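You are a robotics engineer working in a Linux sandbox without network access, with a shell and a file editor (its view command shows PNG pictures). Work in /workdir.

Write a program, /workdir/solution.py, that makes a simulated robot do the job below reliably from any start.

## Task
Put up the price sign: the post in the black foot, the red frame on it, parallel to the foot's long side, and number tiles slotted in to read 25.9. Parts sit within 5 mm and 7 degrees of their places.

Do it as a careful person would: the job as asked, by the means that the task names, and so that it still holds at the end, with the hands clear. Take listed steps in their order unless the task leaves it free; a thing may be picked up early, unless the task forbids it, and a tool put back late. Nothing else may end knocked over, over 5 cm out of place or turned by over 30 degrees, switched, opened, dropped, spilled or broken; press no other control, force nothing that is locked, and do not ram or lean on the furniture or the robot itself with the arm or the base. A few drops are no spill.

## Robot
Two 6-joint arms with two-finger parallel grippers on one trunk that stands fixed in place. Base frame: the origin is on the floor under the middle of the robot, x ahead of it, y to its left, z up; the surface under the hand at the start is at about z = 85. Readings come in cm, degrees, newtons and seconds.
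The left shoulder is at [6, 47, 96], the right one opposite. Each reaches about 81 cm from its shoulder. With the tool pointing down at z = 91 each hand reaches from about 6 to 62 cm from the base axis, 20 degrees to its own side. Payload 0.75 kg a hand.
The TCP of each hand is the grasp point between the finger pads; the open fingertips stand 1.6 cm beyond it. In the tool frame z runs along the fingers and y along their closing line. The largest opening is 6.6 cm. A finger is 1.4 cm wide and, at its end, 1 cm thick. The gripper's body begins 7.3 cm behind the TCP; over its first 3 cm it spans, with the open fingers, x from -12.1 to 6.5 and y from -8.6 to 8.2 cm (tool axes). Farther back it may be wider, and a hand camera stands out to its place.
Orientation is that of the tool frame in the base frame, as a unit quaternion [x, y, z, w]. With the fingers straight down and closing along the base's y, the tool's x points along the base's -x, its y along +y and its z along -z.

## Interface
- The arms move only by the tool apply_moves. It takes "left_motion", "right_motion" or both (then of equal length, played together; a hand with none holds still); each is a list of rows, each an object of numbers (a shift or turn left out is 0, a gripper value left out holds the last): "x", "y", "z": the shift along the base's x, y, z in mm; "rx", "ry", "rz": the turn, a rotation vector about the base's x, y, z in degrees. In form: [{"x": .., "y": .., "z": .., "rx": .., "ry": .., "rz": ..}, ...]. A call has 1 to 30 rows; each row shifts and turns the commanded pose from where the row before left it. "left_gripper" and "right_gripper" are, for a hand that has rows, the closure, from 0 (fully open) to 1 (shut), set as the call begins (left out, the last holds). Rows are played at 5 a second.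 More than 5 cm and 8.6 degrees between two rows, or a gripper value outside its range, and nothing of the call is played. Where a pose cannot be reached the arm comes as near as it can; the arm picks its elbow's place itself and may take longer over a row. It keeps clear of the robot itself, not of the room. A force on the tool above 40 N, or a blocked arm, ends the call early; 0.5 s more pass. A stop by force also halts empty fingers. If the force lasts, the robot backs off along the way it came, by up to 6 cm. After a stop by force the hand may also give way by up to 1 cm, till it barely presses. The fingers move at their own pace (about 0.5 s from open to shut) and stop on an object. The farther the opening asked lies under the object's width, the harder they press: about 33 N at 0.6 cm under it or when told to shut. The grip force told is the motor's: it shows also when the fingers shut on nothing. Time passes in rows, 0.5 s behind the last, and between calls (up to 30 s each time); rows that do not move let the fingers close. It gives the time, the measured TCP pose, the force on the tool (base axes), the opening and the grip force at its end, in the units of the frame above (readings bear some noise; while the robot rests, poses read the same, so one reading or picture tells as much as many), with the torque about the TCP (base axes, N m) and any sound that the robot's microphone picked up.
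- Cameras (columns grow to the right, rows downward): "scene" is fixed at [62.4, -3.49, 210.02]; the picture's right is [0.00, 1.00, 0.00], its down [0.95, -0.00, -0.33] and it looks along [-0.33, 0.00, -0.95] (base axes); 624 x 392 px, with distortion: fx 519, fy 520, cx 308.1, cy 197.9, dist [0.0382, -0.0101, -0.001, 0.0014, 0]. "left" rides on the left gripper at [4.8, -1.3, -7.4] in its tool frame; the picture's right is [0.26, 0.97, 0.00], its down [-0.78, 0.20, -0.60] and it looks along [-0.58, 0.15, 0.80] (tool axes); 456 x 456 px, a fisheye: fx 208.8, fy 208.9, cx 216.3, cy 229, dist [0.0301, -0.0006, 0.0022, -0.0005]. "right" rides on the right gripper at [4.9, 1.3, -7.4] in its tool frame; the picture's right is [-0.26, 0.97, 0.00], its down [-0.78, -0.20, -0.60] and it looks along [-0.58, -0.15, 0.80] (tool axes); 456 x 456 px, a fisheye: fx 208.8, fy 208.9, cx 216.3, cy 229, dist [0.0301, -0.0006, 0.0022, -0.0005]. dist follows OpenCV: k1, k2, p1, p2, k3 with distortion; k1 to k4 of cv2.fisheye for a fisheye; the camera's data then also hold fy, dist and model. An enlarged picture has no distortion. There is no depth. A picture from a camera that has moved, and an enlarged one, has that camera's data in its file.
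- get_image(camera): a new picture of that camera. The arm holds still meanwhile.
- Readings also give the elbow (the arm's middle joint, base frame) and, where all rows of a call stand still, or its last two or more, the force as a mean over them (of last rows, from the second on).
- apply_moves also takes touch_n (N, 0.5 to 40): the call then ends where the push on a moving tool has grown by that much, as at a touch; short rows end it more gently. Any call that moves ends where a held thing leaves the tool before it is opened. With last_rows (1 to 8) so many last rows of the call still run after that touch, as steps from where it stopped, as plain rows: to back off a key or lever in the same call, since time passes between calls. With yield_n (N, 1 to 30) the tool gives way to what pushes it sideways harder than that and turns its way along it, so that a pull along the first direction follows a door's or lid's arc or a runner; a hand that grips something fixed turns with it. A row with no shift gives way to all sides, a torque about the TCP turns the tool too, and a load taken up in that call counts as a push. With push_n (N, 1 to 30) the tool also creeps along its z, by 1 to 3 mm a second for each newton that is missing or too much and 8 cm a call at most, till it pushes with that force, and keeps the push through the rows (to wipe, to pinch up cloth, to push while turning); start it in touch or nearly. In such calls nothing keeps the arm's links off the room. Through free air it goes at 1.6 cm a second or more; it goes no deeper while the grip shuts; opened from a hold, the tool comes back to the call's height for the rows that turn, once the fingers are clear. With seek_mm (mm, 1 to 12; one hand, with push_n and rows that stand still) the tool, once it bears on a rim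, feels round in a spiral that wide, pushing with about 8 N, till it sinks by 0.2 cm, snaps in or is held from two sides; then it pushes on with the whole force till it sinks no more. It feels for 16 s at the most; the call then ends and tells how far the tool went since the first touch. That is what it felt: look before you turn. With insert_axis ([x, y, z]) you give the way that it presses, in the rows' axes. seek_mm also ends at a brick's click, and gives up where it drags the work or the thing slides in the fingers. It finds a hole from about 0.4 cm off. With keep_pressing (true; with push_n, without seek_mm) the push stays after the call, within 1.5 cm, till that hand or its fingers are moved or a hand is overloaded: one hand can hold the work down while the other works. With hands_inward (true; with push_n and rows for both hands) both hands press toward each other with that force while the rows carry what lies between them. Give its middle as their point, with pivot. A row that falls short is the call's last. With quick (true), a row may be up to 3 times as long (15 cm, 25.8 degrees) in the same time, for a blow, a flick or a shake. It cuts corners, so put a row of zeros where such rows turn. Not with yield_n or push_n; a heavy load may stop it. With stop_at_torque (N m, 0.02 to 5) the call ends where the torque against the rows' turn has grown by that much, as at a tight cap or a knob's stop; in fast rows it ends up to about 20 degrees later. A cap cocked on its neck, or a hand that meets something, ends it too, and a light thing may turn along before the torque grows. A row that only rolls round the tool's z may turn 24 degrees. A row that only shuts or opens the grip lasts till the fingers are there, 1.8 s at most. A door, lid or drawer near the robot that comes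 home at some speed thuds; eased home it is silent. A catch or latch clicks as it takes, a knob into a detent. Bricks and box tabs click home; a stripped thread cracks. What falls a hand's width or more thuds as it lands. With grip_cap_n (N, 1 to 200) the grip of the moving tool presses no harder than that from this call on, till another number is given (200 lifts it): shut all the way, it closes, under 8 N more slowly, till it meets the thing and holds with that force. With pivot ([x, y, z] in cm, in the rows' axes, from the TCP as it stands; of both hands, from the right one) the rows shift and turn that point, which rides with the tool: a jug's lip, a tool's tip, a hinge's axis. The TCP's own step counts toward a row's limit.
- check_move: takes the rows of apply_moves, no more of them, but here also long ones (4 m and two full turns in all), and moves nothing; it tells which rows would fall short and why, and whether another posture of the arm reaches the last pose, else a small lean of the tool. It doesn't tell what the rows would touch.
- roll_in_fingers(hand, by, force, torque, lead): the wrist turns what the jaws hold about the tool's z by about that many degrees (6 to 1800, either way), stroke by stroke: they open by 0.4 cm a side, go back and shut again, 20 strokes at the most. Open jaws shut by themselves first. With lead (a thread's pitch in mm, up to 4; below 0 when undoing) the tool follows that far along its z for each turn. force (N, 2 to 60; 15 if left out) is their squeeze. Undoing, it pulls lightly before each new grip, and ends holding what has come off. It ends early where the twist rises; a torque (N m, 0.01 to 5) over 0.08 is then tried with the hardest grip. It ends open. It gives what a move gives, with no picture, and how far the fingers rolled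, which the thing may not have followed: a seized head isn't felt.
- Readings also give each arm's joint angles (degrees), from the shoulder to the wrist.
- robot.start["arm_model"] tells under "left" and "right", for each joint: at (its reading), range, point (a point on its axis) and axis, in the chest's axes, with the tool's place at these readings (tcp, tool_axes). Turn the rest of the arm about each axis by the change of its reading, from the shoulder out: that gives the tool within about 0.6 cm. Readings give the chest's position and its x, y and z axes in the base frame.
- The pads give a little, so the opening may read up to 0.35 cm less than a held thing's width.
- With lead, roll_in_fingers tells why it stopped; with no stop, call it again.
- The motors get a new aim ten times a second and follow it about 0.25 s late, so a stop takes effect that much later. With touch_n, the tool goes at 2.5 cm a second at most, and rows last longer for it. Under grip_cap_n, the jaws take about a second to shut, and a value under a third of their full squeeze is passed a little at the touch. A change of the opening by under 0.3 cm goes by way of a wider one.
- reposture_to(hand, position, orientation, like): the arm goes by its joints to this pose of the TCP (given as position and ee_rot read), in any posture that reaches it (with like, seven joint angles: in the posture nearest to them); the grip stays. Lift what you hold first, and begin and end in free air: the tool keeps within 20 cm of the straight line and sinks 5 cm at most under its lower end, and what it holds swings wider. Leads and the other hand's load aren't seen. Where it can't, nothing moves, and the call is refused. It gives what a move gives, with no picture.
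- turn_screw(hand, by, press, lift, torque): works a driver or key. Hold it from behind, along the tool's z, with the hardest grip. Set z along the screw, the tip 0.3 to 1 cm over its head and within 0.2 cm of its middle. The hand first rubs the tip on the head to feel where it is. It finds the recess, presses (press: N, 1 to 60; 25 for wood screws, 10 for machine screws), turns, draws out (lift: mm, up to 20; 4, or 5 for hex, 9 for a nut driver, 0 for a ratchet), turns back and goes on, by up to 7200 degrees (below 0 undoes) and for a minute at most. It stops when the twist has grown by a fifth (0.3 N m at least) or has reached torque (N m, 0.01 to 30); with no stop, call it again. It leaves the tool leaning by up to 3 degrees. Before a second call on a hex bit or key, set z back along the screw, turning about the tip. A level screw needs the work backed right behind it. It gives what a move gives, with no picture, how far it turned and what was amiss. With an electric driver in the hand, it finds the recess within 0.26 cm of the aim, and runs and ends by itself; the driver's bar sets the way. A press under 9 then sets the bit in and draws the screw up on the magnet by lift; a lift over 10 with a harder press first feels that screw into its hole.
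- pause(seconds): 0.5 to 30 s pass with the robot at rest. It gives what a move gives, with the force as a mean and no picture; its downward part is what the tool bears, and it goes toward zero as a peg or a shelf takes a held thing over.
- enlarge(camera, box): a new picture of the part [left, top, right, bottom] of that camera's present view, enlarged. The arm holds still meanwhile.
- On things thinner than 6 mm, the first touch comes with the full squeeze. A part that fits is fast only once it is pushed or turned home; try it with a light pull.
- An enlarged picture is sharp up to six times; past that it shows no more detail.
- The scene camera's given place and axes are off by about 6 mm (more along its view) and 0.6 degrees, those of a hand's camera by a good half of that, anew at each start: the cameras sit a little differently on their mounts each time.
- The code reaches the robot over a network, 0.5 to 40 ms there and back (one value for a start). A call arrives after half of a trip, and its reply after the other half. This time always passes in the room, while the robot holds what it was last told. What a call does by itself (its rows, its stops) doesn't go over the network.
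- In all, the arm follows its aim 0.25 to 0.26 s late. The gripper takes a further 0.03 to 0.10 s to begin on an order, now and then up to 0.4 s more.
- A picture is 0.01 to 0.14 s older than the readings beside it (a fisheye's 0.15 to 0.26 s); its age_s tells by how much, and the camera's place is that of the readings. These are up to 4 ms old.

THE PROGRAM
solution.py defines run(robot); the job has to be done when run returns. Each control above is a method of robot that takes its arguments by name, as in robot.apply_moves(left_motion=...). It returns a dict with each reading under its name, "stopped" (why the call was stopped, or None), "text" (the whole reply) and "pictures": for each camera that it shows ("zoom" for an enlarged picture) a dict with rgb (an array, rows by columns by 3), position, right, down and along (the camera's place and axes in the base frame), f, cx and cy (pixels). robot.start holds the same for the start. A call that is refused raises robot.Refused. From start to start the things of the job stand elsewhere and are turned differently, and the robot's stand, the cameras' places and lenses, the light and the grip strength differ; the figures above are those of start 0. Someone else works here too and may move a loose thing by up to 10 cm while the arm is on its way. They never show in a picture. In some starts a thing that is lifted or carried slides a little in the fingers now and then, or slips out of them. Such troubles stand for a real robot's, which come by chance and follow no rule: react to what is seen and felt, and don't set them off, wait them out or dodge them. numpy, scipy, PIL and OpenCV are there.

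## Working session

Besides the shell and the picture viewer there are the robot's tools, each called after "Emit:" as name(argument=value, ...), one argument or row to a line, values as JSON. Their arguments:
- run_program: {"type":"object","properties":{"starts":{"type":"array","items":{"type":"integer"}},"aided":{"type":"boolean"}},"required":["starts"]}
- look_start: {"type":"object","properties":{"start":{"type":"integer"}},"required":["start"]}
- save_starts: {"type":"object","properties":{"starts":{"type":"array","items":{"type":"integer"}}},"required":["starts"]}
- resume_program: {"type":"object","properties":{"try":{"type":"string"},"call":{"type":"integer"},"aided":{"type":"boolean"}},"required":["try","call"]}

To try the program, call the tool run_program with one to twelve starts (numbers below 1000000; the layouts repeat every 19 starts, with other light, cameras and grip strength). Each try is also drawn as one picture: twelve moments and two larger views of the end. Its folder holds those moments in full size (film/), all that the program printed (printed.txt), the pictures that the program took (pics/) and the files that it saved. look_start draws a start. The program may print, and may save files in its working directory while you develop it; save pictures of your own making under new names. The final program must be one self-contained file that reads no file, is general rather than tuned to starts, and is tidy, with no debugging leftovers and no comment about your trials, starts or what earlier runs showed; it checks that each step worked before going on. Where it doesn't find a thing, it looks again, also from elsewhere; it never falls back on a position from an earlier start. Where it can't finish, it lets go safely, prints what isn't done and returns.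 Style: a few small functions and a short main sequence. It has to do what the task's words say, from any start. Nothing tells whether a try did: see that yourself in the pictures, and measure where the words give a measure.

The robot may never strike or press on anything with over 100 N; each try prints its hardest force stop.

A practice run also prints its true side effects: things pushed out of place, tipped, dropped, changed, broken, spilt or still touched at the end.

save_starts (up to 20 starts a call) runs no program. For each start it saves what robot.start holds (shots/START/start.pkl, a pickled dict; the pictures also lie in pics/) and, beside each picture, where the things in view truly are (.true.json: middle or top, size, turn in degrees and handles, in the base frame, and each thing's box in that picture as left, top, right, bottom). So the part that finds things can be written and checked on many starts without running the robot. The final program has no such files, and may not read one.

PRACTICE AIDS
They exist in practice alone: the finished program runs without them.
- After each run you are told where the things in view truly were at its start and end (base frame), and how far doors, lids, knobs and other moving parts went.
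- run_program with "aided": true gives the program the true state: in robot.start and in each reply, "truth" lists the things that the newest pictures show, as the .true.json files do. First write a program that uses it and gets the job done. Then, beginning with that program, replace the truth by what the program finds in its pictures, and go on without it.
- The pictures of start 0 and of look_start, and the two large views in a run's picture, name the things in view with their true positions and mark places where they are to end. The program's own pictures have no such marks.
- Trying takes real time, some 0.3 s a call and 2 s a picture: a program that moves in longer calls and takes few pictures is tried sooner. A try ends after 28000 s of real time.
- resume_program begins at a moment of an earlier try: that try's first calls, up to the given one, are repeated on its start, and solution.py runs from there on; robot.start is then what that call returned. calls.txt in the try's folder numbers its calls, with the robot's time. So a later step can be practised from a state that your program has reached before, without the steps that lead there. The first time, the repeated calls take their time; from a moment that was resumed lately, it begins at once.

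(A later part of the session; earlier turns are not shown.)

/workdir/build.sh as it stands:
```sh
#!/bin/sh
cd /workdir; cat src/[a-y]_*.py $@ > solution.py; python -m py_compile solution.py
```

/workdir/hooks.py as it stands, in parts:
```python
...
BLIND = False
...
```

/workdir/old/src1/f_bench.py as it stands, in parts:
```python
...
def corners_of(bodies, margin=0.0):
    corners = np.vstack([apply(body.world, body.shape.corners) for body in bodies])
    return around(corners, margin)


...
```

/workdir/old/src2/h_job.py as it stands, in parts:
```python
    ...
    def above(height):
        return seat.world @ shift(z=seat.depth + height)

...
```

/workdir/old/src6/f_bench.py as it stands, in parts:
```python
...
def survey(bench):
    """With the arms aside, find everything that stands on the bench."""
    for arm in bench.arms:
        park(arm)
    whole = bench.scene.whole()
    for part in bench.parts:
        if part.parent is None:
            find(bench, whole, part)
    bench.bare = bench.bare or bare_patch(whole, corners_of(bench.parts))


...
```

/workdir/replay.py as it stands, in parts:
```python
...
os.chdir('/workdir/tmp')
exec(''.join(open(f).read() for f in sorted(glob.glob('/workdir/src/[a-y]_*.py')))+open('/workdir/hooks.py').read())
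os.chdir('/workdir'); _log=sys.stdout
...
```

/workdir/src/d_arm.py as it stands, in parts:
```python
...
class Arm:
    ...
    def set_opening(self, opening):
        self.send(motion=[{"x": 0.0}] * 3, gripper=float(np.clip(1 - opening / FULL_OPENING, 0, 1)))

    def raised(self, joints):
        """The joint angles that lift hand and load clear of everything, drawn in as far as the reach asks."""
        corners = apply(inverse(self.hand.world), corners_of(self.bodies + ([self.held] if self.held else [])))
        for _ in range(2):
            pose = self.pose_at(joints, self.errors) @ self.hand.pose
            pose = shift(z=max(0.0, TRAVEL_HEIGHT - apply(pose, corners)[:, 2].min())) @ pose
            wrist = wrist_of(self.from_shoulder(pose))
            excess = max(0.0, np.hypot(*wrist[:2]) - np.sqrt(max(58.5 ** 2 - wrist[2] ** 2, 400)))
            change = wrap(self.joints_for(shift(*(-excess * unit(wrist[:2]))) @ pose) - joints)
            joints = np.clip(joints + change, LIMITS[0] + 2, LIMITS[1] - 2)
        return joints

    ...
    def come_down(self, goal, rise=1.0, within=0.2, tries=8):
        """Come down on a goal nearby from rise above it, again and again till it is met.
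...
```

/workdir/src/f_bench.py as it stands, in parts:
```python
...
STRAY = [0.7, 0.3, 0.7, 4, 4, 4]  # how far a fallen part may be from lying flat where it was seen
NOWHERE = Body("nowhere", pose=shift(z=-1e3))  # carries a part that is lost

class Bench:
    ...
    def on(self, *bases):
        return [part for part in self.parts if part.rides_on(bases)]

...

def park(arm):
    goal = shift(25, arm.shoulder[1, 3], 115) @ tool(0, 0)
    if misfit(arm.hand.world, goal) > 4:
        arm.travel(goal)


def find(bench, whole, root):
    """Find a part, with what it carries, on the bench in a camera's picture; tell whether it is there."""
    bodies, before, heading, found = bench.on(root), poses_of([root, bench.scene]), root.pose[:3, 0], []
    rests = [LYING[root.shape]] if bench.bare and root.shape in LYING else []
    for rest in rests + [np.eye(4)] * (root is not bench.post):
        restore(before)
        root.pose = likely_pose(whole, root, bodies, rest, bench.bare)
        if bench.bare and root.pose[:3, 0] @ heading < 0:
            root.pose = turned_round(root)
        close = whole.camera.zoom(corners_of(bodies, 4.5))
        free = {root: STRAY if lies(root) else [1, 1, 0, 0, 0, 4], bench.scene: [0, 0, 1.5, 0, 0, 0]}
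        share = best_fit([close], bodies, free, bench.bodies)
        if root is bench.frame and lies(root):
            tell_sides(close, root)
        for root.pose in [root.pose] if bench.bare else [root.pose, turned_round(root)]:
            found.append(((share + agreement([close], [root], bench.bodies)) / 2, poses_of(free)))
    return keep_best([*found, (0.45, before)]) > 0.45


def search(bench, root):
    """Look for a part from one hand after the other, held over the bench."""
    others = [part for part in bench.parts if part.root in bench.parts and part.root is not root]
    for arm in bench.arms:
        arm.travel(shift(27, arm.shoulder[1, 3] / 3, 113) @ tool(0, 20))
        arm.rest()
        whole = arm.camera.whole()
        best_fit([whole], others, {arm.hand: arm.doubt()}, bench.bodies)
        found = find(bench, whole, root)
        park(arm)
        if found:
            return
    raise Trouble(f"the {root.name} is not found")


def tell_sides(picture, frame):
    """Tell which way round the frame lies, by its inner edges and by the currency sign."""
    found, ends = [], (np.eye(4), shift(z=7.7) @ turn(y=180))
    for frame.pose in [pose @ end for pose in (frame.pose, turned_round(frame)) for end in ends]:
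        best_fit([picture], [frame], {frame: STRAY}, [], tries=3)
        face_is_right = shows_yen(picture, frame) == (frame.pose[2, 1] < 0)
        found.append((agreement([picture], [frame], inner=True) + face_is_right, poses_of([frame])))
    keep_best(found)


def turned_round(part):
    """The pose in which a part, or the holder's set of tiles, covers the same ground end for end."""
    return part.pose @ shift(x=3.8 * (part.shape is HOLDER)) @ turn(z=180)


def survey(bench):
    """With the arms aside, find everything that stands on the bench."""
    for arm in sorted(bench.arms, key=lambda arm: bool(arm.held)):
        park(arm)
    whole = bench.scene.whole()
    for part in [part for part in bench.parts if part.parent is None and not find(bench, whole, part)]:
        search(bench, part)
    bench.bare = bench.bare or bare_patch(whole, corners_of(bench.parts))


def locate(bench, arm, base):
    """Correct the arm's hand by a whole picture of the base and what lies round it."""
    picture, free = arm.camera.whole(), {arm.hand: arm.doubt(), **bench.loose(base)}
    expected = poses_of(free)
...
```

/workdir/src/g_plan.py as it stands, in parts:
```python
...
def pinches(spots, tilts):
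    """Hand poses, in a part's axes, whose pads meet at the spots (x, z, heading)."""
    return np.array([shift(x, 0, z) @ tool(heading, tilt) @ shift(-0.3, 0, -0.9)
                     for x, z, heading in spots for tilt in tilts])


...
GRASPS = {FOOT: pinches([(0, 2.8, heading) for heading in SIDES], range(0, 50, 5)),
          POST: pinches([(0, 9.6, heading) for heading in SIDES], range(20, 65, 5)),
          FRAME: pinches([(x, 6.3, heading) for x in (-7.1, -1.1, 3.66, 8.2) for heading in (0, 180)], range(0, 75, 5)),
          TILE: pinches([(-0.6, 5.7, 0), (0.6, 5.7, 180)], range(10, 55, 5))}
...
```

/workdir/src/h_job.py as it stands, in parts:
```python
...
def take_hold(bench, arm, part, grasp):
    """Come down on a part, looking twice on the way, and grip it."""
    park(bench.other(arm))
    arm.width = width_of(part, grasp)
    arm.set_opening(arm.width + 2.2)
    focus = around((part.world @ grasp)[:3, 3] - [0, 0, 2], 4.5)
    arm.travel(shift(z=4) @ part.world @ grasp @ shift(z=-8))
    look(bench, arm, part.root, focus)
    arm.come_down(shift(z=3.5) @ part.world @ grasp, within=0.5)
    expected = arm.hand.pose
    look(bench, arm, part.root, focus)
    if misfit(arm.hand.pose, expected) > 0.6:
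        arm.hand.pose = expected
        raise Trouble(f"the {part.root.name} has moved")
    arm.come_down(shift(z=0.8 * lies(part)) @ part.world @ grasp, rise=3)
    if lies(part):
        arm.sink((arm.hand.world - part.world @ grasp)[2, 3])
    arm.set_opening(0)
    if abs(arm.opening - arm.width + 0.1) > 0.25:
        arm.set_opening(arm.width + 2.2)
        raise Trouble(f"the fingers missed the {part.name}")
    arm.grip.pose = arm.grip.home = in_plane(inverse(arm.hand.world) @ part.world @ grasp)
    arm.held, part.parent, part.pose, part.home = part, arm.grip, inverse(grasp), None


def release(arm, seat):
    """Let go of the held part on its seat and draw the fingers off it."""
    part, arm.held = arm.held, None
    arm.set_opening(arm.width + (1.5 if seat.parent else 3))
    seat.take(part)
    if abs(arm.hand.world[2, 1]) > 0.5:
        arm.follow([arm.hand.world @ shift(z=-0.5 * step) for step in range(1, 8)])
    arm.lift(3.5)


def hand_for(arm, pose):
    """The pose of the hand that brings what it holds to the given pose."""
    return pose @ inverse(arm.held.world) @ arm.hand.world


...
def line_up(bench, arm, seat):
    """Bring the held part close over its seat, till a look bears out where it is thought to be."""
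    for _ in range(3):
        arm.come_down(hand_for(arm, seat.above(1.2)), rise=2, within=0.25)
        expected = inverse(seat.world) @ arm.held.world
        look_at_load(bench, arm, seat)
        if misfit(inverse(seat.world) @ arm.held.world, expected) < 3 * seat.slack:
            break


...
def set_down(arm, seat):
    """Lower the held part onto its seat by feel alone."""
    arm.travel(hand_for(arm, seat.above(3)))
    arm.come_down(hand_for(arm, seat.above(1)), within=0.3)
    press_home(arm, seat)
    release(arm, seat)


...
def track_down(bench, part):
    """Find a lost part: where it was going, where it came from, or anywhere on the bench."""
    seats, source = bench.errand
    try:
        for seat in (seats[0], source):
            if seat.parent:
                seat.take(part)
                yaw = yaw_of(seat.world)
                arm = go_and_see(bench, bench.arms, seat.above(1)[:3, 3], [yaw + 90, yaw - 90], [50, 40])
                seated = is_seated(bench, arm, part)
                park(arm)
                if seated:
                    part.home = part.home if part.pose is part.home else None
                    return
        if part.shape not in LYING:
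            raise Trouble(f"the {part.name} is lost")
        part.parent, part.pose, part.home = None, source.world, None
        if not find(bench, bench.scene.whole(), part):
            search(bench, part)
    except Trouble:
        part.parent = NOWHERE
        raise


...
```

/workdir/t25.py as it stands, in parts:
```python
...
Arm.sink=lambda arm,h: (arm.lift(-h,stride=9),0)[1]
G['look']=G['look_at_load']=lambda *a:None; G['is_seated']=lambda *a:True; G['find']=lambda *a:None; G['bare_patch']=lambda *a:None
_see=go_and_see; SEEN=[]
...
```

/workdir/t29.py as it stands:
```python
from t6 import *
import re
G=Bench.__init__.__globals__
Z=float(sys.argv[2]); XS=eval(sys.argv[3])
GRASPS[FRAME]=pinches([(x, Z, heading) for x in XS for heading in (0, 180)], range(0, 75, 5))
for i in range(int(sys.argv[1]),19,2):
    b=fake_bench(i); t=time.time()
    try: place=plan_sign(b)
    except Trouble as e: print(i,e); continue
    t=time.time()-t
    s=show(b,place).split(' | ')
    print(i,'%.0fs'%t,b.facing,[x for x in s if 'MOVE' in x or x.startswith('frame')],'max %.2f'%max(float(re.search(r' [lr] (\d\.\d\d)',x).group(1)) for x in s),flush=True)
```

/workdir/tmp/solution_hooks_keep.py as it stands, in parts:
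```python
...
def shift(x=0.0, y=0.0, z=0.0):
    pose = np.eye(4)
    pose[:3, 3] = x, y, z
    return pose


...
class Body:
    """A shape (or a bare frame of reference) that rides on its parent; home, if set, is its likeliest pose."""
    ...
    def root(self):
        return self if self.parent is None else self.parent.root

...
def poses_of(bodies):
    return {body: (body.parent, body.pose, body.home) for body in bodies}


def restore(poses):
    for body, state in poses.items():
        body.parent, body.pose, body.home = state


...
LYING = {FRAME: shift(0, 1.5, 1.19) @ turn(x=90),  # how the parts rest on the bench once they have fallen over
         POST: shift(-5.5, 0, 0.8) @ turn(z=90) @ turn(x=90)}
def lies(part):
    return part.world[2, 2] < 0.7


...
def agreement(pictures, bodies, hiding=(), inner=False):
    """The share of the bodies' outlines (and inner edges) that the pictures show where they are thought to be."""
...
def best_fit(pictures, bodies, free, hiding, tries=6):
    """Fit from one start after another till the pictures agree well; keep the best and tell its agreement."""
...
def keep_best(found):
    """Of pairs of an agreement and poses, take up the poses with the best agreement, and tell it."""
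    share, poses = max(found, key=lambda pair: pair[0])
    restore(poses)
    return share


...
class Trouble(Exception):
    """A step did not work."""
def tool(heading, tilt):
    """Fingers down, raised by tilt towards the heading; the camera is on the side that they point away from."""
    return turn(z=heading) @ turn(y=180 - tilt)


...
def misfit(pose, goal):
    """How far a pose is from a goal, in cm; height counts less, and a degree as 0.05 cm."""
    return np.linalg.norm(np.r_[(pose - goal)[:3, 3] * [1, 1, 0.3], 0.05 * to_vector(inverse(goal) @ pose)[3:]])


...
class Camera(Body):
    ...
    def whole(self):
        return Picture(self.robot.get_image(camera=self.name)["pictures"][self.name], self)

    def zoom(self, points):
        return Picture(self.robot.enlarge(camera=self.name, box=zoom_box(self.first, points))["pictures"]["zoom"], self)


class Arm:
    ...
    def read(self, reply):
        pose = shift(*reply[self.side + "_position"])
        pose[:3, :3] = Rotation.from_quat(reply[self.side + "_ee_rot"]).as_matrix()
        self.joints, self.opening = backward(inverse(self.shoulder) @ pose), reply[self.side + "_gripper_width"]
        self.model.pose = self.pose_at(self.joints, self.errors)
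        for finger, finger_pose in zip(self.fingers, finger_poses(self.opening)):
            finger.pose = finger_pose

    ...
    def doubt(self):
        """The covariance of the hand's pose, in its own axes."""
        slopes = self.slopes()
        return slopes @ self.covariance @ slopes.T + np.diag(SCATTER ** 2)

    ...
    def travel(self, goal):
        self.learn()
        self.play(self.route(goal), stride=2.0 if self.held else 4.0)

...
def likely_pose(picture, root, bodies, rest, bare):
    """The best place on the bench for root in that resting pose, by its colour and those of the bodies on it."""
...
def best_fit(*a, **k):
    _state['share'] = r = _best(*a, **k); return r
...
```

```bash
cd /workdir && python - <<'E'
import re
def sub(f,a,b):
    s=open(f).read(); assert s.count(a)==1,(f,a,s.count(a)); open(f,'w').write(s.replace(a,b))
sub('src/g_plan.py','pinches([(x, 6.3, heading)','pinches([(x, 5.3, heading)')
sub('src/g_plan.py','pinches([(0, 9.6, heading)','pinches([(0, 9.0, heading)')
s=open('src/f_bench.py').read()
a=s.index('def park(arm):'); b=s.index('def tell_sides(')
s=s[:a]+'''def park(arm):
    """Tuck the hand in before its shoulder, out of the scene camera's way."""
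    side = np.sign(arm.shoulder[1, 3])
    goal = shift(19, 49 * side, 112) @ tool(90 * side, 0)
    if misfit(arm.hand.world, goal) > 4:
        arm.travel(goal)


def guesses(bench, whole, root):
    """The poses to try for a part: where it was last seen, then where its colours put it, lying or upright."""
    last, stands = root.pose, root is not bench.post
    if bench.bare and stands:
        yield last
    for rest in ([LYING[root.shape]] if bench.bare and root.shape in LYING else []) + [np.eye(4)] * stands:
        root.pose = likely_pose(whole, root, bench.on(root), rest, bench.bare)
        yield turned_round(root) if bench.bare and root.pose[:3, 0] @ last[:3, 0] < 0 else root.pose


def find(bench, whole, root):
    """Find a part, with what it carries, on the bench in a camera's picture; tell how well it matches."""
    bodies, before = bench.on(root), poses_of([root, bench.scene])
    found = [(NO_MATCH, before)]
    for root.pose in guesses(bench, whole, root):
        close = whole.camera.zoom(corners_of(bodies, 4.5))
        free = {root: STRAY if lies(root) else [1, 1, 0, 0, 0, 4], bench.scene: [0, 0, 1.5, 0, 0, 0]}
        share = best_fit([close], bodies, free, bench.bodies)
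        if root is bench.frame and lies(root):
            tell_sides(close, root)
        for root.pose in [root.pose] if bench.bare else [root.pose, turned_round(root)]:
            found.append(((share + agreement([close], [root], bench.bodies)) / 2, poses_of(free)))
        restore(before)
        if found[-1][0] > 0.9:
            break
    return keep_best(found)


def search(bench, whole, root):
    """Look for a part in the scene's picture and, while the match is poor, from each free hand over the bench."""
    found = [(find(bench, whole, root), poses_of([root]))]
    for arm in bench.arms:
        if keep_best(found) < 0.78 and not arm.held:
            others = [part for part in bench.parts if part.root in bench.parts and part.root is not root]
            arm.travel(shift(27, arm.shoulder[1, 3] / 3, 113) @ tool(0, 20))
            arm.rest()
            near = arm.camera.whole()
            best_fit([near], others, {arm.hand: arm.doubt()}, bench.bodies)
            found.append((find(bench, near, root), poses_of([root])))
            park(arm)
    if keep_best(found) <= NO_MATCH:
        raise Trouble(f"the {root.name} is not found")


'''+s[b:]
open('src/f_bench.py','w').write(s)
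sub('src/f_bench.py','''    for part in [part for part in bench.parts if part.parent is None and not find(bench, whole, part)]:
        search(bench, part)
''','''    for part in bench.parts:
        if part.parent is None:
            search(bench, whole, part)
''')
sub('src/f_bench.py','''NOWHERE = Body(''','''NO_MATCH = 0.45  # the share of a part's edges that a picture may show by chance
NOWHERE = Body(''')
sub('src/h_job.py','''        if not find(bench, bench.scene.whole(), part):
            search(bench, part)
''','''        search(bench, bench.scene.whole(), part)
''')
E
grep -n "search\b" src/*.py | head -20
```

```text
src/c_vision.py:146:    """The change (in units of the priors) that lays most edges on evidence, by narrowing random search."""
src/c_vision.py:158:def fit(pictures, bodies, free, hiding=(), search=True, scatter=None):
src/c_vision.py:189:            step = np.clip(np.linalg.norm(slopes, axis=1).mean() / 5, 0.5, 9) if search else 1.5
src/c_vision.py:193:        change = best_guess(evidence, slopes) if search and level == 0 else np.zeros(size)
src/c_vision.py:223:        fit(pictures, bodies, free, hiding, search=attempt > 0, scatter=random if attempt > 1 else None)
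src/f_bench.py:57:    fit(pictures, arm.fingers, {camera: [0.1, 0.1, 0.1, 0.2, 0.2, 0.2]}, search=False)
src/f_bench.py:96:def search(bench, whole, root):
src/f_bench.py:134:            search(bench, whole, part)
src/f_bench.py:153:    fit(pictures, bench.on(base), {arm.hand: arm.doubt(), **bench.loose(base)}, bench.bodies, search=False)
src/f_bench.py:170:        fit(pictures, [*base, part], hand | grip, bench.bodies, search=False)
src/f_bench.py:178:    fit(pictures, [*base, part], free, bench.bodies, search=False)
src/f_bench.py:183:            fit(pictures, [*base, part], free, bench.bodies, search=False)
src/h_job.py:211:        search(bench, bench.scene.whole(), part)
```

```bash
cd /workdir && python - <<'E'
def sub(f,a,b):
    s=open(f).read(); assert s.count(a)==1,(f,a,s.count(a)); open(f,'w').write(s.replace(a,b))
sub('src/d_arm.py','''    def raised(self, joints):''','''    def grips_well(self):
        """Whether the fingers stand as far apart as the part is wide, less the pads' give."""
        return abs(self.opening - self.width + 0.1) < 0.25

    def raised(self, joints):''')
sub('src/h_job.py','''    if abs(arm.opening - arm.width + 0.1) > 0.25:
''','''    if not arm.grips_well():
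''')
sub('src/h_job.py','''    for _ in range(3):
        arm.come_down(hand_for(arm, seat.above(1.2))''','''    for _ in range(3):
        if not arm.grips_well():
            raise Trouble(f"the {arm.held.name} has slipped")
        arm.come_down(hand_for(arm, seat.above(1.2))''')
sub('src/h_job.py','''    for arm in bench.arms:
        arm.rest()
        if arm.held and arm.opening < arm.width - 0.25:
            arm.held.parent, arm.held = NOWHERE, None
        if not arm.held:
            arm.set_opening(max(arm.opening, 2))
    survey(bench)
''','''    for arm in sorted(bench.arms, key=lambda arm: bool(arm.held)):
        arm.rest()
        if arm.held and arm.opening < 0.08:
            arm.held.parent, arm.held = NOWHERE, None
        if arm.held and not arm.grips_well():
            set_down(arm, bench.errand[1])
        if not arm.held:
            arm.set_opening(max(arm.opening, 2))
        park(arm)
    survey(bench)
''')
sub('src/f_bench.py','''    for arm in sorted(bench.arms, key=lambda arm: bool(arm.held)):
        park(arm)
    whole''','''    for arm in bench.arms:
        park(arm)
    whole''')
sub('hooks.py','''def find(bench, whole, root):
    blind = ['foot', 'frame', 'holder'][int(abs(bench.scene.home[0, 3]) * 100) % 3]
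    if BLIND and whole.camera is bench.scene and root.name == blind: return False''','''def find(bench, whole, root):
    blind = ['foot', 'frame', 'holder'][int(abs(bench.scene.home[0, 3]) * 100) % 3]
    if BLIND and whole.camera is bench.scene and root.name == blind: return NO_MATCH''')
E
sed -i "s/G\['find'\]=lambda \*a:None/G['find']=lambda *a:1.0/" t25.py
sed -i 's/^GRASPS\[FRAME\].*$//; s/^Z=float.*$//' t29.py; ./par.sh t29.py | sort -n; REPS=2 ./par.sh t25.py | sort -n | cut -c1-170
```

```text
0 0s 180 ['frame l 0.02 x-1 h0 t30'] max 0.10
1 1s 180 ['MOVE foot [0, 0] 26 r 0.00', 'frame l 0.18 x-7 h0 t50'] max 0.18
2 0s 180 ['frame l 0.15 x-7 h0 t25'] max 0.17
3 1s 180 ['frame r 0.12 x-7 h0 t30'] max 0.12
4 6s 180 ['MOVE foot [-3, -2] 13 r 0.00', 'frame l 0.19 x4 h-180 t40'] max 0.41
5 0s 0 ['frame r 0.12 x4 h-180 t45'] max 0.42
6 4s 180 ['MOVE foot [-7, -4] 0 l 0.00', 'frame l 0.29 x-7 h-180 t0'] max 0.29
7 2s 180 ['MOVE foot [0, -4] 26 l 0.00', 'frame r 0.13 x4 h-180 t45'] max 0.57
8 15s 180 ['MOVE frame [0, 0] -150 l 0.12', 'MOVE foot [-2, -3] -13 l 0.00', 'frame l 0.25 x-7 h0 t60'] max 0.58
9 1s 0 ['MOVE foot [0, 0] -26 l 0.00', 'frame r 0.08 x4 h-180 t35'] max 0.27
10 3s 180 ['MOVE foot [-3, -2] -26 r 0.00', 'frame l 0.02 x-1 h0 t30'] max 0.77
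11 7s 180 ['MOVE frame [0, 0] 60 l 0.02', 'frame r 0.23 x8 h-180 t60'] max 0.68
12 0s 0 ['frame r 0.36 x8 h-180 t60'] max 0.36
13 6s 0 ['MOVE foot [-3, 2] 65 l 0.00', 'frame l 0.10 x-1 h0 t30'] max 0.26
14 12s 180 ['MOVE frame [0, 12] 0 l 0.01', 'MOVE foot [-10, -6] -85 l 0.00', 'frame l 0.11 x-1 h0 t40'] max 0.25
15 4s 0 ['MOVE foot [0, -4] 26 l 0.33', 'frame r 0.43 x8 h-180 t45'] max 0.43
16 15s 180 ['MOVE foot [-8, 0] 45 l 0.04', 'frame l 0.18 x-7 h0 t50'] max 0.26
17 3s 180 ['MOVE foot [-3, -2] 13 r 0.00', 'frame l 0.28 x4 h-180 t60'] max 0.28
18 1s 0 ['MOVE foot [-2, -3] 0 l 0.00', 'frame l 0.22 x4 h-180 t60'] max 0.22
0 4s [] 40/21/0.7 40/21/0.4 30/16/0.7 30/26/0.6 40/21/0.4
0 4s [] 40/26/0.4 20/26/0.7 30/16/0.4 30/21/0.5 30/21/0.6
1 5s [] 10/21/0.6 10/16/0.5 0/16/0.4 0/16/0.5 0/16/0.6
1 5s [] 10/21/0.6 10/16/0.6 0/16/0.4 0/16/0.5 0/16/0.6
2 4s [] 30/21/0.4 10/16/0.6 10/16/0.5 10/21/0.6 20/21/0.5
2 4s [] 30/21/0.7 20/26/0.4 20/16/0.6 20/21/0.6 20/21/0.6
3 4s [] 0/21/0.2 0/16/0.2 0/16/0.0 0/16/0.0 0/16/0.2
3 5s [] 10/21/0.0 10/16/0.0 0/16/0.0 0/16/0.2 0/16/0.4
4 8s [] 50/21/0.5 0/16/0.0 0/16/0.0 0/16/0.0 0/16/0.0
4 9s [] 40/21/0.6 0/16/0.0 0/16/0.0 0/16/0.0 0/16/0.0
5 5s [] 40/21/0.4 0/16/0.1 0/16/0.0 0/16/0.0 0/16/0.2
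5 5s [] 40/21/0.6 0/16/0.0 0/16/0.0 0/16/0.0 0/16/0.0
6 13s [] 20/26/0.3 30/16/0.5 10/21/0.3 20/21/0.1 20/26/0.4
6 9s [] 30/26/0.4 40/16/0.4 20/21/0.3 20/21/0.6 30/21/0.6
7 8s [] 40/21/0.8 0/16/0.0 0/16/0.0 0/16/0.0 0/16/0.0
7 8s [] 50/21/0.6 0/16/0.0 0/16/0.0 0/16/0.0 0/16/0.0
8 21s [] 0/21/0.4 20/16/0.4 0/16/0.0 0/16/0.1 0/16/0.3
8 21s [] 10/21/0.0 0/16/0.6 0/16/0.5 0/16/0.2 0/16/0.0
9 4s [] 30/26/0.6 30/16/0.6 20/16/0.6 30/21/0.3 30/21/0.5
9 6s [] 40/21/0.6 40/16/0.6 50/16/0.4 50/21/0.3 50/21/0.4
10 7s ['2.0l park'] 20/21/0.6 10/21/0.7 10/16/0.4 10/21/0.5 0/16/0.7
10 7s [] 10/21/0.5 0/16/0.7 30/16/0.3 40/21/0.3 40/16/0.6
11 10s [] 0/21/0.0 20/16/0.3 20/16/0.2 20/21/0.6 30/16/0.7
11 10s [] 0/21/0.0 20/16/0.3 20/16/0.3 30/21/0.3 40/16/0.3
12 3s [] 10/21/0.6 0/16/0.5 0/16/0.4 10/21/0.6 20/21/0.5
12 3s [] 20/21/0.6 10/16/0.5 10/21/0.5 20/21/0.5 20/21/0.6
13 10s [] 10/26/0.4 30/21/0.4 0/16/0.0 0/16/0.4 10/21/0.4
13 9s [] 10/26/0.4 20/21/0.6 0/16/0.0 0/16/0.4 10/21/0.3
14 13s [] 10/21/0.5 30/21/0.6 0/16/0.3 0/16/0.5 0/16/0.6
14 15s [] 0/26/0.0 0/16/0.2 0/16/0.0 0/16/0.0 0/16/0.0
15 10s [] 10/21/0.1 0/16/0.0 0/16/0.0 0/16/0.0 0/16/0.0
15 8s [] 0/21/0.0 0/16/0.0 0/16/0.0 0/16/0.0 0/16/0.0
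16 11s [] 0/21/0.2 20/16/0.6 0/16/0.0 0/16/0.0 0/16/0.2
16 15s [] 10/21/0.5 10/16/0.5 0/16/0.3 0/16/0.4 0/16/0.5
17 11s [] 50/21/0.3 0/16/0.0 0/16/0.0 0/16/0.0 0/16/0.0
17 7s [] 50/21/0.4 0/16/0.0 0/16/0.0 0/16/0.0 0/16/0.0
18 5s [] 40/21/0.6 0/16/0.0 0/16/0.0 0/16/0.0 0/16/0.0
18 6s [] 40/21/0.7 0/16/0.0 0/16/0.0 0/16/0.0 0/16/0.0
```

```bash
cd /workdir && sed -i 's/^    arm.lift(3.5)$/    arm.lift(4.5)/' src/h_job.py && grep -n "lift(4.5)" src/h_job.py && ./build.sh hooks.py && python -c "import ast;ast.parse(open('solution.py').read())" && mkdir -p old/src8 && cp src/* old/src8/
```

```text
79:    arm.lift(4.5)
```

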